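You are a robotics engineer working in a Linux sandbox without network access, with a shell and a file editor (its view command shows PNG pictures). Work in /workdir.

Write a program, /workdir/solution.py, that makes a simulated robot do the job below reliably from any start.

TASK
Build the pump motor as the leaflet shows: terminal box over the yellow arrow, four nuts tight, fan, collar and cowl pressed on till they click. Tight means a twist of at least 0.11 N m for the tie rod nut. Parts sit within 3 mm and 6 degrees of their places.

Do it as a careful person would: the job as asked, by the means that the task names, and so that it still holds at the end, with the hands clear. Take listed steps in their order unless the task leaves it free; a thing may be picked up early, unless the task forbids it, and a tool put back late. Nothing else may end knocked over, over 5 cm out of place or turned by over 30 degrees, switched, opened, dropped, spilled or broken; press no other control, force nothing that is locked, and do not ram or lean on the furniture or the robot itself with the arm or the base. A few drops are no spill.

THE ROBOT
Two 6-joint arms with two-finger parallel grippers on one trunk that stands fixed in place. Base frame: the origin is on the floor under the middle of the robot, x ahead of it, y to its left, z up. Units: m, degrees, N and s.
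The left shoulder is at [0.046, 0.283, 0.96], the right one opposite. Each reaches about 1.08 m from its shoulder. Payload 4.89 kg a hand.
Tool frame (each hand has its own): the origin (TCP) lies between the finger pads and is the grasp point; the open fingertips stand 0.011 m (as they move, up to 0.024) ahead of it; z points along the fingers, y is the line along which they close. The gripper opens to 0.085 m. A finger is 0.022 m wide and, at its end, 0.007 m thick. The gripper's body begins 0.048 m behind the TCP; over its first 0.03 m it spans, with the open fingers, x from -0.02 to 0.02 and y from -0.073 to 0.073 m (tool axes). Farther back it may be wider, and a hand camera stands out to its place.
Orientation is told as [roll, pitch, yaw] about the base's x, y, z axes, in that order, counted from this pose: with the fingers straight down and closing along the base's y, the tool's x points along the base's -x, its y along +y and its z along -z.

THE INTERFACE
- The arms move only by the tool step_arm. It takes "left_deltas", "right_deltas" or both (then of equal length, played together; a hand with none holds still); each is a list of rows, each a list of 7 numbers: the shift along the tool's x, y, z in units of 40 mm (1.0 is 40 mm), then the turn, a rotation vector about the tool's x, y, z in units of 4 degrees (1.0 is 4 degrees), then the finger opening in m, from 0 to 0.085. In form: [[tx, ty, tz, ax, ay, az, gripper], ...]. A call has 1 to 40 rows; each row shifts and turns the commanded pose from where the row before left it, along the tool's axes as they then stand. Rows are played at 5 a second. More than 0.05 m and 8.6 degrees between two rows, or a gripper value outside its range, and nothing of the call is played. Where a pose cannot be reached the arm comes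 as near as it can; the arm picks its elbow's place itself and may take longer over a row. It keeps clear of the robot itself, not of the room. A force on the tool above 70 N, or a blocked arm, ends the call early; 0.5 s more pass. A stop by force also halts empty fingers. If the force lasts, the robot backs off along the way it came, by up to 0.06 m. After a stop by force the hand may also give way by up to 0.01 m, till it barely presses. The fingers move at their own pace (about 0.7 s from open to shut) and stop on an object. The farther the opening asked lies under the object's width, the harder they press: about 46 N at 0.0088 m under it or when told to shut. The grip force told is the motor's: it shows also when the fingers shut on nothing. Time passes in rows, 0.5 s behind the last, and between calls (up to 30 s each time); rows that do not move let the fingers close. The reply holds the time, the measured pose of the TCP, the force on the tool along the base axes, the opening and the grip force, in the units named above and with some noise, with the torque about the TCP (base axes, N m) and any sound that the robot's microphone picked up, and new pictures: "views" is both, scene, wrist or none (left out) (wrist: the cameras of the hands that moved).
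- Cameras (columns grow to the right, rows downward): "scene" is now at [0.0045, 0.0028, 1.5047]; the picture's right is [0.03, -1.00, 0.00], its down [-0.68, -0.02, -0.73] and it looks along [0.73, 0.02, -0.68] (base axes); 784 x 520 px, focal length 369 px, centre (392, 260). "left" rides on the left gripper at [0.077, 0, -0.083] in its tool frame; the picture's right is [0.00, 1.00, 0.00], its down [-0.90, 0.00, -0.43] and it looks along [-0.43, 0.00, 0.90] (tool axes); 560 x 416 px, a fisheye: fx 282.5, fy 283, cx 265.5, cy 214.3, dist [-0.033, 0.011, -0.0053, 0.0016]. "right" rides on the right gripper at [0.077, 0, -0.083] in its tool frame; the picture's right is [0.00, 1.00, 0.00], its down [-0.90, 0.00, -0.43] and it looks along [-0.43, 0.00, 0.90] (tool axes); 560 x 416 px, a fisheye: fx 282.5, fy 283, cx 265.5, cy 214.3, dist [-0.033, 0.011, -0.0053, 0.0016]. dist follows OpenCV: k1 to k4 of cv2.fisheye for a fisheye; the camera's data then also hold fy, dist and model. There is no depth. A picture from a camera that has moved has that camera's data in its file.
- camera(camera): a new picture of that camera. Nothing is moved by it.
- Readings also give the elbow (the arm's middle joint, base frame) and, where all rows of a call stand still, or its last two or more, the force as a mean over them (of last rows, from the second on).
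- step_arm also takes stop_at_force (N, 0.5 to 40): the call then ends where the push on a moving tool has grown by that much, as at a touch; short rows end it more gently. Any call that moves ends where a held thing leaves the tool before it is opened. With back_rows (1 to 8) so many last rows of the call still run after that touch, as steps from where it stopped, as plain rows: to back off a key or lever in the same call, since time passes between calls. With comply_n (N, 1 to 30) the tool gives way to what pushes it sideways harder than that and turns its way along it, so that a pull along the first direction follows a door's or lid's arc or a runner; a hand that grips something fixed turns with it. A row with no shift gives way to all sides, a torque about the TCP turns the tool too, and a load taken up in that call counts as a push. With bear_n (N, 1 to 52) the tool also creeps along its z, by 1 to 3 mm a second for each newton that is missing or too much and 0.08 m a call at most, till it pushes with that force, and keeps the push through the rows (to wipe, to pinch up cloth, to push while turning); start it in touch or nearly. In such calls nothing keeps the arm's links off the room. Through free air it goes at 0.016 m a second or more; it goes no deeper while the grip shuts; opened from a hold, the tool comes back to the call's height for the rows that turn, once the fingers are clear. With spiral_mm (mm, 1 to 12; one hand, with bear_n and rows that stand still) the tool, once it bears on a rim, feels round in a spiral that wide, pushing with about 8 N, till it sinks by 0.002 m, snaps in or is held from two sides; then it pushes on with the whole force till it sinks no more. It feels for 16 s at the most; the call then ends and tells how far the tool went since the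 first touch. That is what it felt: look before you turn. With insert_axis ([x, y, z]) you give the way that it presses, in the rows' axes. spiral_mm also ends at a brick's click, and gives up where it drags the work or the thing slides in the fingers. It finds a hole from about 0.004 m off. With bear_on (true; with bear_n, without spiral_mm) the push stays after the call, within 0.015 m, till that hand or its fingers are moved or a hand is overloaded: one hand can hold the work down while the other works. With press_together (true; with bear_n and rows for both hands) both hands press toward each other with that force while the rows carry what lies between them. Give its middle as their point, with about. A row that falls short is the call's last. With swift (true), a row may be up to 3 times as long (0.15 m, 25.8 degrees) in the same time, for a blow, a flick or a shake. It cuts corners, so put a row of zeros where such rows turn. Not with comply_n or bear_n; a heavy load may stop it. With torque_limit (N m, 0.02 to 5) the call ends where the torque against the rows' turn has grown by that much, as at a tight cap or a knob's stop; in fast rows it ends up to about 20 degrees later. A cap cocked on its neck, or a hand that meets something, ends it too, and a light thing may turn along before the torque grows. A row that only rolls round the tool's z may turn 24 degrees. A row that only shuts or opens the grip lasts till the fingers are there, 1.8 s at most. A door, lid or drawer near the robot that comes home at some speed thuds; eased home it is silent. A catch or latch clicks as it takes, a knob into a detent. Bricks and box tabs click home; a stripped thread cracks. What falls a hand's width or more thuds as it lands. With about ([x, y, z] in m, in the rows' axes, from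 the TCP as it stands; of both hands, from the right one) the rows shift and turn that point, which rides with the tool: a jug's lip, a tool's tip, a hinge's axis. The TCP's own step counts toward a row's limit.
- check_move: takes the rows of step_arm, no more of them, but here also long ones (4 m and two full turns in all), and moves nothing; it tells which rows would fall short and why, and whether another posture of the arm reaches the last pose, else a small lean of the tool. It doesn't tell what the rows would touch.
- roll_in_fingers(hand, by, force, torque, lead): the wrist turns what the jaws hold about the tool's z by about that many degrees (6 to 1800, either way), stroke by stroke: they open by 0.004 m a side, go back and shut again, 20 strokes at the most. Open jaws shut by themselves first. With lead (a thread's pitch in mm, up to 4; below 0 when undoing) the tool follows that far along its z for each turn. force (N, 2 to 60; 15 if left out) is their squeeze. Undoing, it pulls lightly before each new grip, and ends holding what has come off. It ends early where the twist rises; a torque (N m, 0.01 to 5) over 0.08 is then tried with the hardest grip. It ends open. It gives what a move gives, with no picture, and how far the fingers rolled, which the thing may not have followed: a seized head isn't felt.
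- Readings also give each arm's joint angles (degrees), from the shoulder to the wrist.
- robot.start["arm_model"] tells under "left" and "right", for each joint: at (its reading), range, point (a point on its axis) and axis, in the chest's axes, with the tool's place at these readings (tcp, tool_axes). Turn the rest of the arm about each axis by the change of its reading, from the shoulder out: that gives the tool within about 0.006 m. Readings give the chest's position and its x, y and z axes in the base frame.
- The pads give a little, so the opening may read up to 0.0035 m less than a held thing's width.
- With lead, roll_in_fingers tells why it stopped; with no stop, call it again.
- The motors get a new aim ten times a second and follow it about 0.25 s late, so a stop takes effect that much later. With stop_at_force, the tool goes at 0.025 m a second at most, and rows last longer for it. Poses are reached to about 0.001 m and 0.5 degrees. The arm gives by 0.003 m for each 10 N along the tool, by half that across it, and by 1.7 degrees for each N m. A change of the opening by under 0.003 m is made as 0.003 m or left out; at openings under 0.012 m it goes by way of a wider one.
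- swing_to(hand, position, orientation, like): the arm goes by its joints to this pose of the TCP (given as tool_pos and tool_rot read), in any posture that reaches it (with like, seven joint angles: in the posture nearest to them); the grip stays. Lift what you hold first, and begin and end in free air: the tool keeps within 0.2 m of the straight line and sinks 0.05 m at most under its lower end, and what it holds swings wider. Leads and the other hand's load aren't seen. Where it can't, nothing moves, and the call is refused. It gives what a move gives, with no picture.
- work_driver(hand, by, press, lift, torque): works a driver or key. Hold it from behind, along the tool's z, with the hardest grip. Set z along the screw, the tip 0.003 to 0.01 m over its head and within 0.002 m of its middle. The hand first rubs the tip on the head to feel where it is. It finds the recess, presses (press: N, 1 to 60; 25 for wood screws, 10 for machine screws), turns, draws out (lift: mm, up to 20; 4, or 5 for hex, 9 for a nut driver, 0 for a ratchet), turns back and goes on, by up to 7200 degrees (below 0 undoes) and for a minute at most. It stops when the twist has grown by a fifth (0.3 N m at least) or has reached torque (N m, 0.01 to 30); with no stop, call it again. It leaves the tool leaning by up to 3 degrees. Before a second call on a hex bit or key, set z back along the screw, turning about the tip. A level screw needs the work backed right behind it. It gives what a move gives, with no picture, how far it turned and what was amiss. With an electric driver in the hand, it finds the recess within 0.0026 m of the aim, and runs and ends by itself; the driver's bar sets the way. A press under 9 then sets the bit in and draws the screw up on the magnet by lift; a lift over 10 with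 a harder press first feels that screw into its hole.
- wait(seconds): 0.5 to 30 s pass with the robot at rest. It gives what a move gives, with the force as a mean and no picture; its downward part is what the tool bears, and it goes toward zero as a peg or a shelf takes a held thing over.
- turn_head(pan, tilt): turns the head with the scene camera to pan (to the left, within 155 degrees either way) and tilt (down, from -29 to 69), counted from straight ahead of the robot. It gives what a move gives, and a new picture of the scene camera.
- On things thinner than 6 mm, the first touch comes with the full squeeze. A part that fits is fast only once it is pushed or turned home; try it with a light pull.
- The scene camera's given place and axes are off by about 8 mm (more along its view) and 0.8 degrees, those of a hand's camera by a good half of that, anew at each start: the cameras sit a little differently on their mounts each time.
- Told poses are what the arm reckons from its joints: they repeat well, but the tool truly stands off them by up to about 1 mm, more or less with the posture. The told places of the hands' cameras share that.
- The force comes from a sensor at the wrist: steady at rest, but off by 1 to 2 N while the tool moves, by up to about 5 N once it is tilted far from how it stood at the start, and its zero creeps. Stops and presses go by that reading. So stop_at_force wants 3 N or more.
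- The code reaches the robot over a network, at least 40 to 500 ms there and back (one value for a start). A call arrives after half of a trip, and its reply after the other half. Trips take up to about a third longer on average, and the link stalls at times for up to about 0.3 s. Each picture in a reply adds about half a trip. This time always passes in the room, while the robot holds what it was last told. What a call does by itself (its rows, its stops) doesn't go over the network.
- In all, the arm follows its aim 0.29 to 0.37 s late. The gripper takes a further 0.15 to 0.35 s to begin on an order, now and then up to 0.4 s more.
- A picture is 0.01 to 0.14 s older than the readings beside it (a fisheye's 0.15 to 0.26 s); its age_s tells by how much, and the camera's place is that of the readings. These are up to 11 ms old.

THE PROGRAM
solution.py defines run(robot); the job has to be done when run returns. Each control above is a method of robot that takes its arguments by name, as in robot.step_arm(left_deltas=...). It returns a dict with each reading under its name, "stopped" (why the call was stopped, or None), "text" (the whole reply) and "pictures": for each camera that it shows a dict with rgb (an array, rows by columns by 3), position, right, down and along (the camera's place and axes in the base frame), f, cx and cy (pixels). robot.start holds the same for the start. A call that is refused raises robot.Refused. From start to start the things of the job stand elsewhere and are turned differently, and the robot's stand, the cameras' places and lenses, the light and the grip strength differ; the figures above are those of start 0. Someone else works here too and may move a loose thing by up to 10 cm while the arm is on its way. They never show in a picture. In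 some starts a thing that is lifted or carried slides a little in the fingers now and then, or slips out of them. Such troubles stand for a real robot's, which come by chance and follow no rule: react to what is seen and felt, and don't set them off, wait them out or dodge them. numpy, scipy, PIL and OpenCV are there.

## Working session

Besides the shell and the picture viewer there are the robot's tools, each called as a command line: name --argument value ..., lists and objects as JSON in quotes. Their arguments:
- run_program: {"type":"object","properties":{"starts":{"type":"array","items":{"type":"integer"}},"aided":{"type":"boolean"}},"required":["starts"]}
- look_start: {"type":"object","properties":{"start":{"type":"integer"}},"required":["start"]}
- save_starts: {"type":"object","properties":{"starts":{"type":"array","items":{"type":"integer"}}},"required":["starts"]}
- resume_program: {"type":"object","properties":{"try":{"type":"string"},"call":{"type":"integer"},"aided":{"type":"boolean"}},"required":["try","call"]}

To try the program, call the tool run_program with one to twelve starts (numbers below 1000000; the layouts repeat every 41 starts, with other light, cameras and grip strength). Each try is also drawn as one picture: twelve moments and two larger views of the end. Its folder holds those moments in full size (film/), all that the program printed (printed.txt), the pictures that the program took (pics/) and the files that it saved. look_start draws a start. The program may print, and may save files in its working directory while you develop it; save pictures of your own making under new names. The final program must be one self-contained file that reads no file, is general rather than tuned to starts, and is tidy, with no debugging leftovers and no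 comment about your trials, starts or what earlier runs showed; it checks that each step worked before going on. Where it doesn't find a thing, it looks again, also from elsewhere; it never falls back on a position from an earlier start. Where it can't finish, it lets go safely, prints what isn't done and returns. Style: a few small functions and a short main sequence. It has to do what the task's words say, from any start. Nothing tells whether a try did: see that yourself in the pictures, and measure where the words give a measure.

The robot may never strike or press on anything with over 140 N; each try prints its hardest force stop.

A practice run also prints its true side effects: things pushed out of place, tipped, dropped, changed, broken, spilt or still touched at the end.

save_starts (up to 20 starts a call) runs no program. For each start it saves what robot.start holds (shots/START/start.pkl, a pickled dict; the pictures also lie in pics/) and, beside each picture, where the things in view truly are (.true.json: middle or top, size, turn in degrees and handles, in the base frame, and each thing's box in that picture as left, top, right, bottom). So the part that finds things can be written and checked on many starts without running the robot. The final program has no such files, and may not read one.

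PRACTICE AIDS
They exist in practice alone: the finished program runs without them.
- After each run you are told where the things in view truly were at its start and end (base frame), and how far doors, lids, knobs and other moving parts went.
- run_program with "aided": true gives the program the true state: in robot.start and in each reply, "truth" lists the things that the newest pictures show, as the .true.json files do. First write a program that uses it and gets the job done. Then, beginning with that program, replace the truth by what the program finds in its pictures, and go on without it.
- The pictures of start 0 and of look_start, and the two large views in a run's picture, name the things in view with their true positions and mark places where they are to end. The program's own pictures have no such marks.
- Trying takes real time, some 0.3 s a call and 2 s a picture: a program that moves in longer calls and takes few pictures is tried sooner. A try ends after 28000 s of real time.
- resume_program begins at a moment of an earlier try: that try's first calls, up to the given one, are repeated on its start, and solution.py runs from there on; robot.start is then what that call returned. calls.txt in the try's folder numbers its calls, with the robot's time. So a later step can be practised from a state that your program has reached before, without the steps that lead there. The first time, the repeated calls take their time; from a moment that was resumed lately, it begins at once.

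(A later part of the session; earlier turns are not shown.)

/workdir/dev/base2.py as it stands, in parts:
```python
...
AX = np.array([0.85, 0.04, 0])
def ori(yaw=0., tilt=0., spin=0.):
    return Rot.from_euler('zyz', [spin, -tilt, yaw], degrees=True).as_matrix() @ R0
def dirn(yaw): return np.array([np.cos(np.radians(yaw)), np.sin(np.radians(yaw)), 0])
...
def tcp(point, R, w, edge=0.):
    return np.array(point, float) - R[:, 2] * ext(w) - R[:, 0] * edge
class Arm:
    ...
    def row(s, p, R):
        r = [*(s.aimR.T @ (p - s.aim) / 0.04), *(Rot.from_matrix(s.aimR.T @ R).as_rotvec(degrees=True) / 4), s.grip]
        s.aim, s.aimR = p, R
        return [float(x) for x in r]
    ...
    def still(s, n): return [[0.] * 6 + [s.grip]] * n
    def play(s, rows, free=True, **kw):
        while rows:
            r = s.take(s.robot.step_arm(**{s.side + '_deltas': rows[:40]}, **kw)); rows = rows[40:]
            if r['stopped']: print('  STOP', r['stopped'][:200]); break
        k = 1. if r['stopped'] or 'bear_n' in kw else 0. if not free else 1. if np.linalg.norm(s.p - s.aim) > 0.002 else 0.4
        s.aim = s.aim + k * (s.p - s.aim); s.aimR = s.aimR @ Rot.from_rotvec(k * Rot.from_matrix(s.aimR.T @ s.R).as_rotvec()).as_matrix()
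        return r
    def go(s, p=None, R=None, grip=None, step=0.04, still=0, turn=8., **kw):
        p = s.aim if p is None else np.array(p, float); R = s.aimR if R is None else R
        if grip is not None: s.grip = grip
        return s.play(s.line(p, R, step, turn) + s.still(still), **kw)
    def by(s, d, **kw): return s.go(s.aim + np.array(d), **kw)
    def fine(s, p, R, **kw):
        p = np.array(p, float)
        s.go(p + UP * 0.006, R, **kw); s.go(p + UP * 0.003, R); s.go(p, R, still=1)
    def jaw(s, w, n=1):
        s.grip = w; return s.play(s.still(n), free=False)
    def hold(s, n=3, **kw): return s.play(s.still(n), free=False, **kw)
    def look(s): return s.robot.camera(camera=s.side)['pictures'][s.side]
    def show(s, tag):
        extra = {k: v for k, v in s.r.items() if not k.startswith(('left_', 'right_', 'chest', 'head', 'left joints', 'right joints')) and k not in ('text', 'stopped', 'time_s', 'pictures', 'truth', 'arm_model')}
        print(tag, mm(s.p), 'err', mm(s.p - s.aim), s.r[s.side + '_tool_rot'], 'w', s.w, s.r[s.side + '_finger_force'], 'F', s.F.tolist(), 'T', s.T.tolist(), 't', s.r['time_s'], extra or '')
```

```bash
cd /workdir; cut -c1-330 runs/024_start0/printed.txt | head -60
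```

```text
nut [713.8, -113.6, 768.9] err [0.1, -0.1, -0.2] [-0.1, -33.3, 5.0] w 0.0101 45.9 F [-1.82, -0.44, 1.23] T [0.02, -0.11, 0.03] t 341.5 
above [886.4, 71.6, 924.0] err [0.0, 0.0, 0.0] [-0.4, -32.9, 95.3] w 0.0101 45.9 F [-0.7, -1.6, 0.8] T [0.09, -0.05, -0.06] t 351.0 {'right hand out of reach, approached as far as the arm can': 'row 1 (row 1: joint 3 at its end (1 is at the shoulder); short by 0.008 m and 1.0 degrees)'}
[('rear end', [0.851, 0.039, 0.873], -90.0, 0), ('tie rod ', [0.886, 0.075, 0.9], -24.0, 1)]
  STOP stopped in row 14 (right hand): the force on the tool changed by as much as was asked; the commanded pose now lies on the row's line, as far along as the tool got
down [886.8, 72.2, 915.2] err [0.0, 0.0, 0.0] [-0.3, -33.4, 95.9] w 0.0101 46.4 F [-0.59, -1.68, 0.94] T [0.09, -0.04, -0.05] t 356.7 
[('rear end', [0.851, 0.039, 0.873], -90.0, 0), ('tie rod ', [0.887, 0.076, 0.891], -24.0, 0)]
  turned 0 [884.6, 80.8, 910.6] err [0.6, -0.3, 0.3] [-0.2, -33.0, -23.9] w 0.0101 46.2 F [-1.8, 1.2, 0.5] T [0.07, 0.09, 0.01] t 361.3 
  back [889.5, 73.0, 910.6] err [0.0, -0.4, 0.2] [-0.2, -32.7, 94.2] w 0.0207 0.1 F [-1.3, -0.9, -0.3] T [0.11, -0.1, -0.09] t 364.4 
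[('rear end', [0.851, 0.039, 0.873], -90.0, 0), ('tie rod ', [0.889, 0.079, 0.886], -143.0, 0)]
  turned 1 [882.9, 81.6, 910.1] err [-1.1, 0.5, 0.1] [0.2, -32.9, -25.1] w 0.0101 45.5 F [-4.7, 4.0, 0.6] T [0.18, -0.11, 0.12] t 369.8 
  back [887.9, 72.2, 909.2] err [0.0, 0.0, 0.0] [0.0, -32.8, 95.0] w 0.0207 0.0 F [-0.6, -1.7, 0.5] T [0.13, -0.03, -0.04] t 383.2 
[('rear end', [0.851, 0.039, 0.873], -90.0, 0), ('tie rod ', [0.889, 0.079, 0.886], -24.0, 0)]
  turned 8 [883.4, 81.6, 908.8] err [-0.6, 0.5, 1.2] [-0.4, -32.4, -24.4] w 0.0101 45.9 F [-6.8, 2.1, 1.8] T [0.08, 0.09, 0.04] t 433.9 
  back [888.1, 72.5, 908.2] err [-0.8, -0.7, 0.3] [-0.4, -32.9, 95.3] w 0.0207 0.1 F [-0.6, -1.2, 0.7] T [0.05, -0.04, -0.05] t 437.6 
[('rear end', [0.851, 0.039, 0.873], -90.0, 0), ('tie rod ', [0.889, 0.079, 0.884], -23.0, 0)]
  turned 16 [882.3, 82.1, 905.5] err [-1.7, 1.0, 0.5] [-0.4, -32.4, -23.7] w 0.0101 45.6 F [-10.7, 0.0, -0.6] T [-0.05, -0.02, 0.06] t 504.4 
  back [889.5, 73.6, 904.8] err [0.0, 0.0, -0.1] [0.0, -33.1, 94.2] w 0.0207 0.0 F [-0.4, -1.3, 0.4] T [0.07, -0.03, -0.03] t 508.1 
[('rear end', [0.851, 0.039, 0.873], -90.0, 0), ('tie rod ', [0.889, 0.079, 0.881], 96.0, 0)]
nut [716.5, -153.5, 769.3] err [-0.2, -0.3, 0.1] [0.5, -33.1, -10.0] w 0.0101 45.5 F [-2.02, 0.02, 0.34] T [-0.03, -0.22, 0.03] t 522.1 
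above [812.2, -4.2, 918.0] err [0.3, 0.0, -0.1] [-0.3, -32.7, 96.0] w 0.0101 45.8 F [-1.4, -1.5, 0.4] T [0.11, -0.14, -0.09] t 532.1 
[('rear end', [0.85, 0.039, 0.873], -90.0, 0), ('tie rod ', [0.889, 0.079, 0.881], 96.0, 0), ('tie rod ', [0.812, 0.0, 0.893], 36.0, 1)]
  STOP stopped in row 8 (right hand): the force on the tool changed by as much as was asked; the commanded pose now lies on the row's line, as far along as the tool got
down [811.6, -3.8, 914.3] err [0.1, -0.2, 0.2] [0.1, -33.0, 96.1] w 0.0101 46.2 F [-1.25, -1.27, 0.37] T [0.12, -0.13, -0.1] t 536.5 
[('rear end', [0.85, 0.039, 0.873], -90.0, 0), ('tie rod ', [0.889, 0.079, 0.881], 96.0, 0), ('tie rod ', [0.812, 0.0, 0.89], 36.0, 1)]
  turned 0 [806.1, 3.4, 911.0] err [-0.1, 0.1, 0.7] [-0.1, -33.1, -24.3] w 0.0101 45.3 F [-1.9, 0.9, 0.3] T [0.12, -0.16, 0.09] t 540.0 
  back [811.7, -4.5, 910.7] err [0.0, -0.2, 0.3] [-0.3, -33.0, 96.0] w 0.0207 0.1 F [-0.6, -2.4, 0.5] T [0.21, -0.05, -0.07] t 543.0 
[('rear end', [0.85, 0.039, 0.873], -90.0, 0), ('tie rod ', [0.889, 0.079, 0.881], 96.0, 0), ('tie rod ', [0.811, 0.001, 0.886], -84.0, 0)]
  turned 1 [805.2, 3.7, 910.1] err [-1.0, 0.4, 0.1] [-0.1, -32.7, -23.7] w 0.0101 45.7 F [-8.6, 0.4, -0.4] T [0.02, -0.13, 0.07] t 547.2 
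  back [812.6, -3.5, 909.8] err [0.6, 0.4, 0.1] [0.0, -33.0, 95.8] w 0.0207 0.1 F [-1.3, -1.8, 0.6] T [0.11, -0.13, -0.1] t 557.8 
[('rear end', [0.85, 0.039, 0.873], -90.0, 0), ('tie rod ', [0.889, 0.079, 0.881], 96.0, 0), ('tie rod ', [0.811, 0.001, 0.886], 36.0, 0)]
  turned 8 [806.3, 3.2, 907.5] err [0.1, -0.1, -0.1] [-0.3, -33.1, -23.7] w 0.0101 45.5 F [-5.6, -1.2, -0.4] T [-0.01, -0.11, 0.08] t 599.5 
  back [812.2, -3.6, 907.4] err [0.3, 0.4, -0.1] [-0.2, -33.0, 96.1] w 0.0207 0.1 F [-1.1, -1.3, 0.2] T [0.1, -0.11, -0.08] t 602.5 
[('rear end', [0.85, 0.039, 0.873], -90.0, 0), ('tie rod ', [0.889, 0.079, 0.881], 96.0, 0), ('tie rod ', [0.811, 0.001, 0.884], 36.0, 0)]
  turned 16 [806.1, 3.4, 904.8] err [-0.1, 0.1, -0.2] [-0.3, -33.3, -24.1] w 0.0101 45.9 F [-6.1, -0.3, 0.1] T [-0.02, -0.01, 0.08] t 658.3 
  back [812.5, -3.8, 904.9] err [0.5, 0.2, -0.1] [-0.1, -32.8, 95.9] w 0.0207 0.0 F [-1.1, -1.5, 0.3] T [0.1, -0.1, -0.07] t 661.7 
[('rear end', [0.85, 0.039, 0.873], -90.0, 0), ('tie rod ', [0.889, 0.079, 0.881], 96.0, 0), ('tie rod ', [0.811, 0.001, 0.881], 156.0, 0)]
nut [720.6, -209.3, 768.8] err [0.0, -0.3, -0.2] [-0.2, -33.2, 32.2] w 0.0101 46.1 F [-1.62, -0.8, 0.0] T [0.07, -0.21, 0.0] t 673.3 
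above [889.5, -4.6, 917.9] err [0.0, -0.2, -0.1] [-0.2, -32.8, 96.3] w 0.0101 45.5 F [-0.9, -2.0, -0.5] T [0.23, -0.09, -0.07] t 682.3 
[('rear end', [0.85, 0.039, 0.873], -90.0, 0), ('tie rod ', [0.889, 0.079, 0.881], 96.0, 0), ('tie rod ', [0.811, 0.001, 0.881], 156.0, 0), ('tie rod ', [0.89, 0.0, 0.894], 35.0, 0)]
  STOP stopped in row 9 (right hand): the force on the tool changed by as much as was asked; the commanded pose now lies on the row's line, as far along as the tool got
down [889.0, -3.7, 910.8] err [0.0, 0.0, 0.0] [0.0, -33.1, 96.0] w 0.0101 45.6 F [-2.0, -0.77, -0.29] T [0.05, -0.15, -0.1] t 687.0 
[('rear end', [0.85, 0.039, 0.873], -90.0, 0), ('tie rod ', [0.889, 0.079, 0.881], 96.0, 0), ('tie rod ', [0.811, 0.001, 0.881], 156.0, 0), ('tie rod ', [0.889, 0.001, 0.886], 35.0, 0)]
  turned 0 [884.0, 3.2, 910.4] err [-0.0, -0.1, 0.1] [0.1, -33.0, -24.3] w 0.0101 46.1 F [-1.4, 2.9, -1.0] T [0.13, -0.04, 0.1] t 690.1 
  back [890.0, -4.7, 910.3] err [0.3, -0.3, 0.0] [0.1, -32.9, 95.9] w 0.0207 0.0 F [-0.5, -1.6, -0.3] T [0.18, -0.03, -0.03] t 693.3 
[('rear end', [0.85, 0.039, 0.873], -90.0, 0), ('tie rod ', [0.889, 0.079, 0.881], 96.0, 0), ('tie rod ', [0.811, 0.001, 0.881], 156.0, 0), ('tie rod ', [0.889, 0.001, 0.886], -84.0, 0)]
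  turned 1 [883.2, 3.7, 910.0] err [-0.8, 0.4, 0.0] [-0.1, -32.7, -24.1] w 0.0101 46.0 F [-4.5, -0.2, 0.0] T [0.02, -0.01, 0.06] t 697.2 
  back [889.4, -3.6, 909.8] err [-0.0, 0.4, 0.1] [0.2, -33.1, 95.7] w 0.0207 0.1 F [-2.0, -1.3, 0.5] T [0.06, -0.21, -0.14] t 707.0 
[('rear end', [0.85, 0.039, 0.873], -90.0, 0), ('tie rod ', [0.889, 0.079, 0.881], 96.0, 0), ('tie rod ', [0.811, 0.001, 0.881], 156.0, 0), ('tie rod ', [0.889, 0.001, 0.885], 36.0, 0)]
  turned 8 [883.2, 3.5, 907.4] err [-0.8, 0.2, -0.2] [-0.1, -33.1, -24.0] w 0.0101 45.7 F [-1.4, -1.2, -1.1] T [-0.05, -0.09, 0.04] t 743.6 
  back [888.7, -3.9, 908.1] err [-0.5, 0.2, 0.3] [-0.3, -33.0, 95.9] w 0.0213 0.1 F [-1.1, -1.4, -0.8] T [0.18, -0.1, -0.07] t 746.6 
[('rear end', [0.85, 0.039, 0.873], -90.0, 0), ('tie rod ', [0.889, 0.079, 0.881], 96.0, 0), ('tie rod ', [0.811, 0.001, 0.881], 156.0, 0), ('tie rod ', [0.889, 0.001, 0.883], 36.0, 0)]
  turned 16 [883.6, 3.3, 905.0] err [-0.4, 0.0, -0.0] [0.4, -33.3, -24.3] w 0.0101 45.4 F [2.0, 0.5, 0.2] T [-0.06, -0.11, 0.06] t 796.4 
  back [888.5, -4.1, 905.2] err [-0.6, 0.1, 0.1] [0.1, -32.8, 95.8] w 0.0207 0.1 F [-0.5, -1.0, -0.1] T [0.09, -0.04, -0.03] t 799.4 
[('rear end', [0.85, 0.04, 0.873], -90.0, 0), ('tie rod ', [0.889, 0.079, 0.881], 96.0, 0), ('tie rod ', [0.811, 0.001, 0.881], 156.0, 0), ('tie rod ', [0.889, 0.001, 0.881], 156.0, 0)]
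nut [696.7, -246.1, 769.1] err [0.0, -0.0, -0.0] [0.1, -33.1, 35.0] w 0.0 36.6 F [-1.14, -0.77, 0.0] T [0.07, -0.09, 0.04] t 811.2 
above [811.1, 74.0, 917.8] err [-0.3, 0.2, -0.2] [0.1, -33.0, 96.1] w 0.0 36.3 F [-1.1, -1.6, 0.6] T [0.1, -0.12, -0.07] t 822.2 
[('rear end', [0.85, 0.04, 0.873], -90.0, 0), ('tie rod ', [0.889, 0.079, 0.881], 96.0, 0), ('tie rod ', [0.811, 0.001, 0.881], 156.0, 0), ('tie rod ', [0.889, 0.001, 0.881], 156.0, 0)]
  STOP stopped in row 10 (right hand): the force on the tool changed by as much as was asked; the commanded pose now lies on the row's line, as far along as the tool got
down [811.7, 73.0, 911.7] err [0.0, 0.2, 0.2] [-0.4, -32.9, 96.4] w 0.0 36.4 F [-0.87, -1.58, 0.23] T [0.08, -0.09, -0.05] t 827.0 
[('rear end', [0.85, 0.04, 0.873], -90.0, 0), ('tie rod ', [0.889, 0.079, 0.881], 96.0, 0), ('tie rod ', [0.811, 0.001, 0.881], 156.0, 0), ('tie rod ', [0.889, 0.001, 0.881], 156.0, 0)]
```

```bash
cd /workdir; awk '$2>797 && $2<806' runs/024_start0/calls.txt; cat >> dev/base2.py <<'EOF'
TILT = 33
def npose(P, yaw):
    R = ori(yaw, TILT); return tcp(P - dirn(yaw) * 0.0015, R, 0.01, 0.011), R
def arc(A, P, y0, y1, turn, dz=0.):
    n = int(np.ceil(abs(y1 - y0) / turn))
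    return [A.row(*npose(P + UP * dz * k / n, y0 + (y1 - y0) * k / n)) for k in range(1, n + 1)]
EOF
cat dev/base2.py > solution.py; cat >> solution.py <<'EOF'
def run(robot):
    L, A = Arm(robot, 'left'), Arm(robot, 'right')
    def tr(cam='right'):
        return [(t['name'][:8], t['centre'][2], t['yaw'], t['tilt']) for t in robot.camera(camera=cam)['truth'] if t['name'][-3:] in ('nut', 'eld') and t['centre'][2] > 0.8]
    A.grip = 0.022
    for (x, y, a), d, sw in [((0.623, -0.278, -97), (-1, 1), 20)]:
        yaw = (a + 10) % 60 - 10
        p, G = npose(np.array([x, y, 0.743]), yaw)
        A.go([0.72, -0.15, 0.95], G); A.go(p + UP * 0.03, G, grip=0.022); A.fine(p, G); A.jaw(0.); A.show('nut')
        rod = AX + np.array([*d, 0]) * 0.0389
        A.by([0, 0, 0.19]); p, G = npose(rod + UP * 0.925, 96); A.go(p, G); A.fine(*npose(rod + UP * 0.892, 96)); A.show('above')
        A.go(*npose(rod + UP * 0.880, 96), step=0.001, stop_at_force=3); A.hold(); A.show('down'); print(tr())
        P = rod + UP * 0.8845
        for k in range(17):
            A.grip = 0.; rows = ([] if k == 0 else A.still(1)) + arc(A, P, 96, -24, sw, -0.00033) + A.still(1); P = P - UP * 0.00033
            A.grip = 0.016; A.play(rows + A.still(1) + arc(A, P, -24, 96, 24) + A.still(1), swift=True)
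            if k in (0, 2, 8, 16): A.show('  back'); print(tr())
        A.by([0, 0, 0.05])
    state = {}
    for d in [(1, 1), (-1, -1), (1, -1), (-1, 1)] * 2:
        P = AX + np.array([*d, 0]) * 0.0389 + UP * 0.879; yaw = (state.get(d, 96) - 30) % 60 + 30 if d in state else 96
        A.grip = 0.02; A.go(*npose(P + UP * 0.05, 60)); A.go(*npose(P + UP * 0.015, yaw)); A.fine(*npose(P, yaw)); A.hold(); tare = A.T[2]; A.jaw(0.); log = [A.w]
        for k in range(40):
            if yaw < -20:
                A.grip = 0.02; A.play(A.still(1) + arc(A, P, yaw, yaw + 120, 24) + A.still(1), swift=True); yaw += 120; A.jaw(0.); log.append('|')
            A.play(arc(A, P, yaw, yaw - 8, 8), free=False); yaw -= 8; log.append('%d:%.2f/%.1f' % (yaw, A.T[2], A.w * 1000))
            if A.w > 0.0106: break
        A.jaw(0.02); A.hold(); state[d] = yaw + 8
        print(d, 'tare', tare, A.T[2], *log); A.by([0, 0, 0.05]); print(tr())
EOF
```

```text
376 799.4 s step_arm
377 799.7 s camera
378 801.2 s step_arm
379 803.9 s step_arm
380 805.9 s step_arm
```

resume_program --try "024_start0" --call 378 --aided true

```text
start 0: the program crashed; ended at 839 s after 20 calls; force stops 0; side effects: none; picture: runs/025_start0/film.png
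truly, at the start (base frame, m): wave washer middle [0.73, 0.37, 0.755], turned -90.0 degrees; orange-sealed bearing middle [0.672, 0.224, 0.745], turned -96.0 degrees; orange-sealed bearing middle [0.671, 0.288, 0.745], turned -119.0 degrees; motor rotor middle [0.87, 0.24, 0.825], turned -90.0 degrees; upright stator housing middle [0.864, -0.203, 0.778], turned -109.0 degrees; rear end shield middle [0.828, 0.364, 0.749], turned -100.0 degrees; cooling fan middle [0.889, -0.355, 0.751], turned -91.0 degrees; fan collar middle [0.672, -0.32, 0.744], turned -84.0 degrees; fan cowl middle [1.017, -0.279, 0.765], turned -93.0 degrees; nut driver middle [0.664, -0.013, 0.755], turned -94.0 degrees
truly, at the end (base frame, m): motor rotor middle [0.85, 0.04, 0.838], turned -86.0 degrees; upright stator housing middle [0.838, 0.039, 0.83], turned -90.0 degrees; rear end shield middle [0.85, 0.04, 0.873], turned -90.0 degrees; tie rod nut middle [0.889, 0.079, 0.881], turned 96.0 degrees; tie rod nut middle [0.811, 0.001, 0.881], turned 156.0 degrees; tie rod nut middle [0.889, 0.001, 0.881], turned 156.0 degrees; tie rod nut middle [0.701, -0.243, 0.745], turned -85.0 degrees; cooling fan middle [0.889, -0.355, 0.751], turned -91.0 degrees; fan collar middle [0.641, -0.401, 0.744], turned -71.0 degrees; fan cowl middle [1.017, -0.279, 0.765], turned -93.0 degrees; nut driver middle [0.664, -0.013, 0.755], turned -94.0 degrees
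nut [618.6, -280.5, 768.6] err [0.3, -0.2, -0.3] [0.2, -33.3, 23.2] w 0.0 36.9 F [-1.79, -0.22, 0.39] T [-0.07, -0.2, -0.07] t 811.9 
above [811.8, 73.2, 917.9] err [0.1, -0.2, -0.1] [-0.4, -32.9, 96.3] w 0.0 36.8 F [-1.2, -1.5, 0.2] T [0.12, -0.13, -0.07] t 821.0 
  STOP stopped in row 10 (right hand): the force on the tool changed by as much as was asked; the commanded pose now lies on the row's line, as far along as the tool got
down [812.1, 73.3, 911.7] err [0.0, 0.2, 0.2] [0.2, -33.0, 95.9] w 0.0 37.2 F [-0.49, -2.29, 0.37] T [0.17, -0.03, -0.02] t 825.4 
[('rear end', 0.873, -90.0, 0), ('tie rod ', 0.881, 96.0, 0), ('tie rod ', 0.881, 156.0, 0), ('tie rod ', 0.881, 156.0, 0)]
  back [811.2, 74.1, 910.9] err [-0.3, 0.3, 0.4] [0.0, -33.1, 95.9] w 0.016 0.1 F [-1.5, -1.3, 0.7] T [0.06, -0.16, -0.1] t 830.2 
[('rear end', 0.873, -90.0, 0), ('tie rod ', 0.881, 96.0, 0), ('tie rod ', 0.881, 156.0, 0), ('tie rod ', 0.881, 156.0, 0)]
  STOP stopped in row 4 (right hand): the held thing left the tool; the commanded pose is now the measured one
  back [807.3, 73.4, 911.6] err [0.0, 0.0, 0.0] [-0.3, -32.9, 40.4] w 0.0 36.8 F [-1.5, -1.5, 1.5] T [0.05, -0.1, 0.0] t 838.3 {'stopped in row 4 (right hand)': 'the held thing left the tool; the commanded pose is now the measured one'}
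[('rear end', 0.873, -90.0, 0), ('tie rod ', 0.881, 96.0, 0), ('tie rod ', 0.881, 156.0, 0), ('tie rod ', 0.881, 156.0, 0)]
Traceback (most recent call last):
  File "solution.py", line 78, in run
    A.grip = 0.016; A.play(rows + A.still(1) + arc(A, P, -24, 96, 24) + A.still(1), swift=True)
                    ~~~~~~^^^^^^^^^^^^^^^^^^^^^^^^^^^^^^^^^^^^^^^^^^^^^^^^^^^^^^^^^^^^^^^^^^^^^
  File "solution.py", line 37, in play
    r = s.take(s.robot.step_arm(**{s.side + '_deltas': rows[:40]}, **kw)); rows = rows[40:]
               ~~~~~~~~~~~~~~~~^^^^^^^^^^^^^^^^^^^^^^^^^^^^^^^^^^^^^^^^^
Refused: row 2 steps farther than a row can; nothing moved
```

```bash
cd /workdir; cut -c1-430 runs/025_start0/printed.txt | head -60
```

```text
nut [618.6, -280.5, 768.6] err [0.3, -0.2, -0.3] [0.2, -33.3, 23.2] w 0.0 36.9 F [-1.79, -0.22, 0.39] T [-0.07, -0.2, -0.07] t 811.9 
above [811.8, 73.2, 917.9] err [0.1, -0.2, -0.1] [-0.4, -32.9, 96.3] w 0.0 36.8 F [-1.2, -1.5, 0.2] T [0.12, -0.13, -0.07] t 821.0 
  STOP stopped in row 10 (right hand): the force on the tool changed by as much as was asked; the commanded pose now lies on the row's line, as far along as the tool got
down [812.1, 73.3, 911.7] err [0.0, 0.2, 0.2] [0.2, -33.0, 95.9] w 0.0 37.2 F [-0.49, -2.29, 0.37] T [0.17, -0.03, -0.02] t 825.4 
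[('rear end', 0.873, -90.0, 0), ('tie rod ', 0.881, 96.0, 0), ('tie rod ', 0.881, 156.0, 0), ('tie rod ', 0.881, 156.0, 0)]
  back [811.2, 74.1, 910.9] err [-0.3, 0.3, 0.4] [0.0, -33.1, 95.9] w 0.016 0.1 F [-1.5, -1.3, 0.7] T [0.06, -0.16, -0.1] t 830.2 
[('rear end', 0.873, -90.0, 0), ('tie rod ', 0.881, 96.0, 0), ('tie rod ', 0.881, 156.0, 0), ('tie rod ', 0.881, 156.0, 0)]
  STOP stopped in row 4 (right hand): the held thing left the tool; the commanded pose is now the measured one
  back [807.3, 73.4, 911.6] err [0.0, 0.0, 0.0] [-0.3, -32.9, 40.4] w 0.0 36.8 F [-1.5, -1.5, 1.5] T [0.05, -0.1, 0.0] t 838.3 {'stopped in row 4 (right hand)': 'the held thing left the tool; the commanded pose is now the measured one'}
[('rear end', 0.873, -90.0, 0), ('tie rod ', 0.881, 96.0, 0), ('tie rod ', 0.881, 156.0, 0), ('tie rod ', 0.881, 156.0, 0)]
Traceback (most recent call last):
  File "solution.py", line 78, in run
    A.grip = 0.016; A.play(rows + A.still(1) + arc(A, P, -24, 96, 24) + A.still(1), swift=True)
                    ~~~~~~^^^^^^^^^^^^^^^^^^^^^^^^^^^^^^^^^^^^^^^^^^^^^^^^^^^^^^^^^^^^^^^^^^^^^
  File "solution.py", line 37, in play
    r = s.take(s.robot.step_arm(**{s.side + '_deltas': rows[:40]}, **kw)); rows = rows[40:]
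               ~~~~~~~~~~~~~~~~^^^^^^^^^^^^^^^^^^^^^^^^^^^^^^^^^^^^^^^^^
Refused: row 2 steps farther than a row can; nothing moved
```

```bash
cd /workdir; python - <<'EOF'
s=open('solution.py').read()
a=s.index("    for (x, y, a), d, sw in [((0.623"); b=s.index("        rod = AX + np.array([*d, 0]) * 0.0389\n        A.by([0, 0, 0.19])")
s=s[:a]+'''    for d, sw in [((-1, 1), 20)]:
        A.go([0.68, -0.2, 0.95], ori(20, 20))
        for _ in range(3):
            t = [t for t in robot.camera(camera='right')['truth'] if t['name'][-3:] == 'nut' and t['centre'][2] < 0.8][0]; x, y = t['centre'][:2]; a = t['yaw']
            yaw = (a + 10) % 60 - 10
            p, G = npose(np.array([x, y, 0.743]), yaw); A.go(p + UP * 0.04, G, grip=0.022)
        A.fine(p, G); A.jaw(0.); A.show('nut')
'''+s[b:]
open('solution.py','w').write(s)
EOF
```

```text
(no output)
```

resume_program --try "024_start0" --call 378 --aided true

```text
start 0: the program ran to its end; ended at 1166 s after 222 calls; force stops 0; side effects: none; picture: runs/026_start0/film.png
truly, at the start (base frame, m): wave washer middle [0.73, 0.37, 0.755], turned -90.0 degrees; orange-sealed bearing middle [0.672, 0.224, 0.745], turned -96.0 degrees; orange-sealed bearing middle [0.671, 0.288, 0.745], turned -119.0 degrees; motor rotor middle [0.87, 0.24, 0.825], turned -90.0 degrees; upright stator housing middle [0.864, -0.203, 0.778], turned -109.0 degrees; rear end shield middle [0.828, 0.364, 0.749], turned -100.0 degrees; cooling fan middle [0.889, -0.355, 0.751], turned -91.0 degrees; fan collar middle [0.672, -0.32, 0.744], turned -84.0 degrees; fan cowl middle [1.017, -0.279, 0.765], turned -93.0 degrees; nut driver middle [0.664, -0.013, 0.755], turned -94.0 degrees
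truly, at the end (base frame, m): motor rotor middle [0.85, 0.04, 0.838], turned -86.0 degrees; upright stator housing middle [0.838, 0.039, 0.83], turned -90.0 degrees; rear end shield middle [0.85, 0.04, 0.873], turned -91.0 degrees; tie rod nut middle [0.811, 0.001, 0.881], turned 12.0 degrees; tie rod nut middle [0.889, 0.001, 0.881], turned 24.0 degrees; tie rod nut middle [0.811, 0.079, 0.881], turned -36.0 degrees; cooling fan middle [0.889, -0.355, 0.751], turned -91.0 degrees; fan collar middle [0.672, -0.32, 0.744], turned -84.0 degrees; fan cowl middle [1.017, -0.279, 0.765], turned -93.0 degrees; nut driver middle [0.664, -0.013, 0.755], turned -94.0 degrees
, 0.881, 96.0, 0)]
(1, 1) tare -0.04 0.04 0.0101 88:0.01/10.1 80:0.02/10.1 72:0.02/10.1 64:-0.04/10.1 56:0.02/10.1 48:0.01/10.1 40:0.07/10.1 32:0.02/10.1 24:0.06/10.1 16:0.07/10.1 8:0.07/10.1 0:0.08/10.1 -8:0.09/10.1 -16:0.11/10.1 -24:0.09/10.1 | 88:0.02/10.1 80:0.03/10.1 72:-0.03/10.1 64:0.08/10.1 56:0.07/10.1 48:0.11/10.1 40:0.13/10.1 32:0.29/10.4 24:0.30/10.4 16:0.35/10.9
[('rear end', 0.874, -90.0, 0), ('tie rod ', 0.88, -95.0, 0), ('tie rod ', 0.881, 156.0, 0), ('tie rod ', 0.881, 156.0, 0), ('tie rod ', 0.881, 96.0, 0)]
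(-1, -1) tare -0.06 -0.03 0.0101 88:-0.06/10.1 80:0.03/10.1 72:0.05/10.1 64:-0.05/10.1 56:0.04/10.1 48:0.04/10.1 40:0.04/10.1 32:0.03/10.1 24:0.06/10.1 16:0.07/10.1 8:0.16/10.1 0:0.17/10.1 -8:0.19/10.1 -16:0.17/10.1 -24:0.20/10.1 | 88:0.06/10.1 80:0.19/10.1 72:0.28/10.4 64:0.38/10.4 56:0.26/10.9
[('rear end', 0.873, -91.0, 0), ('tie rod ', 0.881, 12.0, 0), ('tie rod ', 0.881, 156.0, 0), ('tie rod ', 0.881, 96.0, 0)]
(1, -1) tare -0.03 -0.03 0.0101 88:-0.07/10.1 80:0.00/10.1 72:0.04/10.1 64:0.05/10.1 56:0.02/10.1 48:0.01/10.1 40:0.03/10.1 32:-0.02/10.1 24:0.05/10.1 16:0.00/10.1 8:0.09/10.1 0:0.09/10.1 -8:0.06/10.1 -16:0.11/10.1 -24:0.26/10.1 | 88:0.18/10.4 80:0.30/10.4 72:0.26/10.9
[('rear end', 0.873, -91.0, 0), ('tie rod ', 0.881, -95.0, 0), ('tie rod ', 0.881, 12.0, 0), ('tie rod ', 0.881, 27.0, 0), ('tie rod ', 0.881, 96.0, 0)]
(-1, 1) tare 0.01 -0.08 0.0101 88:-0.06/10.1 80:-0.02/10.1 72:0.01/10.1 64:0.00/10.1 56:-0.01/10.1 48:0.02/10.1 40:0.07/10.1 32:-0.02/10.1 24:0.10/10.1 16:0.10/10.1 8:0.06/10.1 0:0.06/10.1 -8:0.08/10.1 -16:0.14/10.1 -24:0.27/10.1 | 88:0.15/10.4 80:0.24/10.4 72:0.22/10.9
[('rear end', 0.873, -91.0, 0), ('tie rod ', 0.881, 12.0, 0), ('tie rod ', 0.881, 27.0, 0), ('tie rod ', 0.881, -33.0, 0)]
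(1, 1) tare -0.1 -0.01 0.0101 76:0.33/10.9
[('rear end', 0.873, -91.0, 0), ('tie rod ', 0.881, -95.0, 0), ('tie rod ', 0.881, 12.0, 0), ('tie rod ', 0.881, 27.0, 0), ('tie rod ', 0.881, -33.0, 0)]
(-1, -1) tare 0.0 -0.09 0.0109 56:0.28/11.2
[('rear end', 0.873, -91.0, 0), ('tie rod ', 0.881, 12.0, 0), ('tie rod ', 0.881, 27.0, 0), ('tie rod ', 0.881, -33.0, 0)]
(1, -1) tare -0.05 -0.02 0.0104 72:0.31/10.9
[('rear end', 0.873, -91.0, 0), ('tie rod ', 0.881, -95.0, 0), ('tie rod ', 0.881, 12.0, 0), ('tie rod ', 0.881, 24.0, 0), ('tie rod ', 0.881, -33.0, 0)]
(-1, 1) tare -0.05 -0.09 0.0104 72:0.24/10.9
[('rear end', 0.873, -91.0, 0), ('tie rod ', 0.881, 12.0, 0), ('tie rod ', 0.881, 24.0, 0), ('tie rod ', 0.881, -36.0, 0)]
```

```bash
cd /workdir; cut -c1-430 runs/026_start0/printed.txt | head -20
```

```text
nut [617.9, -280.1, 769.2] err [-0.1, -0.0, 0.1] [-0.2, -33.0, 22.9] w 0.0101 45.8 F [-1.17, -0.53, 0.48] T [-0.01, -0.12, 0.0] t 815.2 
above [811.7, 73.5, 917.9] err [0.0, -0.1, -0.1] [0.0, -32.8, 96.3] w 0.0101 46.1 F [-0.7, -2.2, -0.2] T [0.23, -0.06, -0.05] t 824.2 
  STOP stopped in row 10 (right hand): the force on the tool changed by as much as was asked; the commanded pose now lies on the row's line, as far along as the tool got
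down [811.0, 73.9, 911.3] err [0.0, -0.1, 0.0] [0.0, -33.0, 95.9] w 0.0101 46.2 F [-0.72, -1.74, -0.14] T [0.09, -0.04, 0.01] t 828.5 
[('rear end', 0.873, -90.0, 0), ('tie rod ', 0.881, 96.0, 0), ('tie rod ', 0.881, 156.0, 0), ('tie rod ', 0.881, 156.0, 0), ('tie rod ', 0.886, -24.0, 0)]
  back [812.3, 72.8, 910.3] err [0.4, -0.5, 0.0] [0.2, -32.9, 95.6] w 0.016 0.1 F [0.1, -1.4, -0.3] T [0.14, 0.03, 0.02] t 833.0 
[('rear end', 0.873, -90.0, 0), ('tie rod ', 0.881, 96.0, 0), ('tie rod ', 0.881, 156.0, 0), ('tie rod ', 0.881, 156.0, 0), ('tie rod ', 0.886, -144.0, 0)]
  back [811.6, 72.6, 909.3] err [-0.0, -0.6, -0.2] [0.1, -33.0, 95.9] w 0.016 0.0 F [-1.2, -1.4, 0.0] T [0.12, -0.12, -0.09] t 843.3 
[('rear end', 0.873, -90.0, 0), ('tie rod ', 0.881, 96.0, 0), ('tie rod ', 0.881, 156.0, 0), ('tie rod ', 0.881, 156.0, 0), ('tie rod ', 0.885, -23.0, 0)]
  back [812.0, 73.4, 907.5] err [0.2, -0.1, -0.1] [-0.4, -33.2, 96.3] w 0.016 0.1 F [-1.1, -1.0, -0.3] T [0.1, -0.1, -0.07] t 872.8 
[('rear end', 0.873, -90.0, 0), ('tie rod ', 0.881, 96.0, 0), ('tie rod ', 0.881, 156.0, 0), ('tie rod ', 0.881, 156.0, 0), ('tie rod ', 0.883, -23.0, 0)]
  back [812.1, 72.9, 904.6] err [0.3, -0.4, -0.2] [0.0, -33.0, 95.9] w 0.016 0.0 F [-0.4, -1.5, 1.2] T [0.04, -0.04, -0.02] t 911.5 
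[('rear end', 0.873, -91.0, 0), ('tie rod ', 0.881, 96.0, 0), ('tie rod ', 0.881, 156.0, 0), ('tie rod ', 0.881, 156.0, 0), ('tie rod ', 0.881, 96.0, 0)]
(1, 1) tare -0.04 0.04 0.0101 88:0.01/10.1 80:0.02/10.1 72:0.02/10.1 64:-0.04/10.1 56:0.02/10.1 48:0.01/10.1 40:0.07/10.1 32:0.02/10.1 24:0.06/10.1 16:0.07/10.1 8:0.07/10.1 0:0.08/10.1 -8:0.09/10.1 -16:0.11/10.1 -24:0.09/10.1 | 88:0.02/10.1 80:0.03/10.1 72:-0.03/10.1 64:0.08/10.1 56:0.07/10.1 48:0.11/10.1 40:0.13/10.1 32:0.29/10.4 24:0.30/10.4 16:0.35/10.9
[('rear end', 0.874, -90.0, 0), ('tie rod ', 0.88, -95.0, 0), ('tie rod ', 0.881, 156.0, 0), ('tie rod ', 0.881, 156.0, 0), ('tie rod ', 0.881, 96.0, 0)]
(-1, -1) tare -0.06 -0.03 0.0101 88:-0.06/10.1 80:0.03/10.1 72:0.05/10.1 64:-0.05/10.1 56:0.04/10.1 48:0.04/10.1 40:0.04/10.1 32:0.03/10.1 24:0.06/10.1 16:0.07/10.1 8:0.16/10.1 0:0.17/10.1 -8:0.19/10.1 -16:0.17/10.1 -24:0.20/10.1 | 88:0.06/10.1 80:0.19/10.1 72:0.28/10.4 64:0.38/10.4 56:0.26/10.9
[('rear end', 0.873, -91.0, 0), ('tie rod ', 0.881, 12.0, 0), ('tie rod ', 0.881, 156.0, 0), ('tie rod ', 0.881, 96.0, 0)]
(1, -1) tare -0.03 -0.03 0.0101 88:-0.07/10.1 80:0.00/10.1 72:0.04/10.1 64:0.05/10.1 56:0.02/10.1 48:0.01/10.1 40:0.03/10.1 32:-0.02/10.1 24:0.05/10.1 16:0.00/10.1 8:0.09/10.1 0:0.09/10.1 -8:0.06/10.1 -16:0.11/10.1 -24:0.26/10.1 | 88:0.18/10.4 80:0.30/10.4 72:0.26/10.9
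[('rear end', 0.873, -91.0, 0), ('tie rod ', 0.881, -95.0, 0), ('tie rod ', 0.881, 12.0, 0), ('tie rod ', 0.881, 27.0, 0), ('tie rod ', 0.881, 96.0, 0)]
(-1, 1) tare 0.01 -0.08 0.0101 88:-0.06/10.1 80:-0.02/10.1 72:0.01/10.1 64:0.00/10.1 56:-0.01/10.1 48:0.02/10.1 40:0.07/10.1 32:-0.02/10.1 24:0.10/10.1 16:0.10/10.1 8:0.06/10.1 0:0.06/10.1 -8:0.08/10.1 -16:0.14/10.1 -24:0.27/10.1 | 88:0.15/10.4 80:0.24/10.4 72:0.22/10.9
```

```bash
cd /workdir; tail -1 runs/026_start0/calls.txt; cat dev/base2.py > solution.py; cat >> solution.py <<'EOF'
def run(robot):
    L, A = Arm(robot, 'left'), Arm(robot, 'right')
    def tr(name, cam='right'):
        return [(t['centre'], t['yaw'], t['tilt'], t['foot_top_z']) for t in robot.camera(camera=cam)['truth'] if name in t['name']]
    L.go([0.72, 0.17, 0.95], ori(-40, 45), grip=0.085)
    for name, guess, w, h, tilt, ztop in [('cooling fan', (0.889, -0.355), 0.024, 0.0135, 25, 0.918), ('collar', (0.672, -0.32), 0.022, 0.0015, 25, 0.918), ('cowl', (1.017, -0.279), 0.052, 0.038, 30, 0.905)]:
        A.go([0.78, -0.15, 0.98], ori(20, tilt), grip=w + 0.016); G = ori(10, tilt); xy = guess
        for hh in (0.12, 0.05, 0.045):
            A.go(tcp([*xy, TABLE + h + hh], G, w, 0.011), G); xy = tr(name)[0][0][:2]
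        A.fine(tcp(np.array([*xy, TABLE + h]) - dirn(10) * 0.003, G, w, 0.011), G); A.jaw(0.); A.show(name); A.look()
        A.by([0, 0, 0.21]); G = ori(30, tilt)
        at = lambda z: tcp(AX + UP * (z + h) - dirn(30) * 0.003, G, w, 0.011)
        A.go(at(0.945), G); A.fine(at(0.924), G); A.show('above'); print(tr(name, 'left'))
        A.go(at(0.86), G, step=0.002, stop_at_force=4); A.hold(); A.show('touch'); print(tr(name, 'left'))
        for i in range(30):
            A.by([0, 0, -0.002], still=2, free=False); A.show('   push')
            if A.F[2] > 48: break
        print(tr(name, 'left')); A.go(A.p, A.R); A.jaw(w + 0.012); A.by(-G[:, 2] * 0.03 + UP * 0.04); print(tr(name, 'left')); A.look()
EOF
```

```text
600 1166.2 s camera
```

resume_program --try "026_start0" --call 600 --aided true

```text
start 0: the program ran to its end; ended at 1362 s after 135 calls; force stops 0; side effects: none; picture: runs/027_start0/film.png
truly, at the start (base frame, m): wave washer middle [0.73, 0.37, 0.755], turned -90.0 degrees; orange-sealed bearing middle [0.672, 0.224, 0.745], turned -96.0 degrees; orange-sealed bearing middle [0.671, 0.288, 0.745], turned -119.0 degrees; motor rotor middle [0.87, 0.24, 0.825], turned -90.0 degrees; upright stator housing middle [0.864, -0.203, 0.778], turned -109.0 degrees; rear end shield middle [0.828, 0.364, 0.749], turned -100.0 degrees; cooling fan middle [0.889, -0.355, 0.751], turned -91.0 degrees; fan collar middle [0.672, -0.32, 0.744], turned -84.0 degrees; fan cowl middle [1.017, -0.279, 0.765], turned -93.0 degrees; nut driver middle [0.664, -0.013, 0.755], turned -94.0 degrees
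truly, at the end (base frame, m): upright stator housing middle [0.838, 0.039, 0.83], turned -90.0 degrees; rear end shield middle [0.85, 0.04, 0.873], turned -91.0 degrees; tie rod nut middle [0.889, 0.079, 0.881], turned -95.0 degrees; tie rod nut middle [0.811, 0.001, 0.881], turned 12.0 degrees; tie rod nut middle [0.889, 0.001, 0.881], turned 24.0 degrees; tie rod nut middle [0.811, 0.079, 0.881], turned -35.0 degrees; cooling fan middle [0.85, 0.04, 0.897], turned -71.0 degrees; fan cowl middle [0.85, 0.04, 0.898], turned -74.0 degrees; nut driver middle [0.664, -0.013, 0.755], turned -94.0 degrees
, 0.06, 0.0] t 1329.2 
   push [846.3, 38.6, 935.1] err [0.0, 0.1, 3.8] [-0.1, -29.9, 30.0] w 0.0521 44.8 F [-0.72, -0.19, 7.35] T [-0.05, 0.09, -0.01] t 1330.8 
   push [846.3, 38.6, 935.1] err [0.0, 0.1, 5.8] [-0.1, -30.1, 30.0] w 0.0521 45.2 F [-0.95, -0.43, 10.22] T [0.02, 0.09, 0.03] t 1332.4 
   push [846.5, 38.6, 935.1] err [0.2, 0.1, 7.8] [-0.1, -30.2, 30.0] w 0.0521 45.1 F [-1.35, -0.63, 12.99] T [0.05, 0.14, 0.05] t 1333.9 
   push [846.5, 38.5, 935.0] err [0.2, 0.0, 9.7] [0.0, -30.3, 30.1] w 0.0521 46.0 F [-1.41, 1.04, 14.62] T [-0.02, 0.09, -0.01] t 1335.5 
   push [846.6, 38.7, 935.0] err [0.3, 0.2, 11.7] [-0.1, -30.4, 30.1] w 0.0521 45.2 F [-1.94, -0.64, 17.44] T [0.04, 0.12, 0.02] t 1337.1 
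   push [846.6, 38.6, 934.9] err [0.3, 0.1, 13.6] [0.0, -30.6, 30.1] w 0.0521 45.4 F [-2.11, 0.7, 20.46] T [0.06, 0.13, 0.04] t 1338.7 
   push [846.6, 38.5, 934.9] err [0.3, 0.0, 15.6] [-0.1, -30.8, 30.1] w 0.0521 45.6 F [-2.2, 0.73, 23.5] T [0.08, 0.04, 0.02] t 1340.3 
   push [846.5, 38.5, 934.8] err [0.2, 0.0, 17.5] [-0.1, -30.9, 30.1] w 0.0521 45.6 F [-2.23, 0.69, 26.61] T [0.07, 0.02, 0.0] t 1341.9 
   push [846.5, 38.5, 934.8] err [0.2, 0.0, 19.5] [-0.1, -31.1, 30.1] w 0.0521 45.4 F [-2.44, 0.59, 29.58] T [0.12, 0.02, 0.03] t 1343.5 
   push [846.5, 38.4, 934.6] err [0.2, -0.1, 21.3] [-0.2, -31.3, 30.2] w 0.0521 45.7 F [-2.88, 0.42, 32.42] T [0.07, -0.08, -0.01] t 1345.1 
   push [846.4, 38.2, 933.4] err [0.1, -0.3, 22.1] [-0.2, -31.4, 30.2] w 0.0521 46.0 F [-3.2, 0.43, 33.62] T [0.08, -0.07, 0.01] t 1346.7 
   push [845.9, 38.5, 932.1] err [-0.4, 0.0, 22.8] [-0.1, -31.5, 30.2] w 0.0521 45.7 F [-3.81, 0.13, 36.03] T [0.15, 0.03, 0.05] t 1348.2 {'heard': 'snap'}
   push [845.9, 38.5, 932.1] err [-0.4, 0.0, 24.8] [-0.2, -31.5, 30.2] w 0.0521 45.7 F [-3.48, -0.35, 38.9] T [0.16, -0.01, 0.06] t 1349.8 
   push [845.9, 38.5, 932.0] err [-0.4, 0.0, 26.7] [-0.2, -31.6, 30.2] w 0.0521 45.6 F [-3.52, -0.43, 40.68] T [0.17, -0.03, 0.05] t 1351.4 
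   push [845.9, 38.5, 931.9] err [-0.4, 0.0, 28.6] [-0.2, -31.7, 30.2] w 0.0521 45.3 F [-3.73, -0.61, 43.61] T [0.17, -0.04, 0.05] t 1353.0 
   push [845.8, 38.4, 931.8] err [-0.5, -0.1, 30.5] [-0.2, -31.8, 30.2] w 0.0521 44.9 F [-4.0, -0.8, 46.61] T [0.15, 0.02, 0.04] t 1354.6 
   push [845.8, 38.4, 931.8] err [-0.5, -0.1, 32.5] [-0.2, -31.9, 30.2] w 0.0521 45.4 F [-4.28, -1.02, 49.65] T [0.17, 0.05, 0.06] t 1356.2 
[([0.85, 0.04, 0.898], -74.0, 0, [0.873, 0.923])]
[([0.85, 0.04, 0.898], -74.0, 0, [0.873, 0.923])]
```

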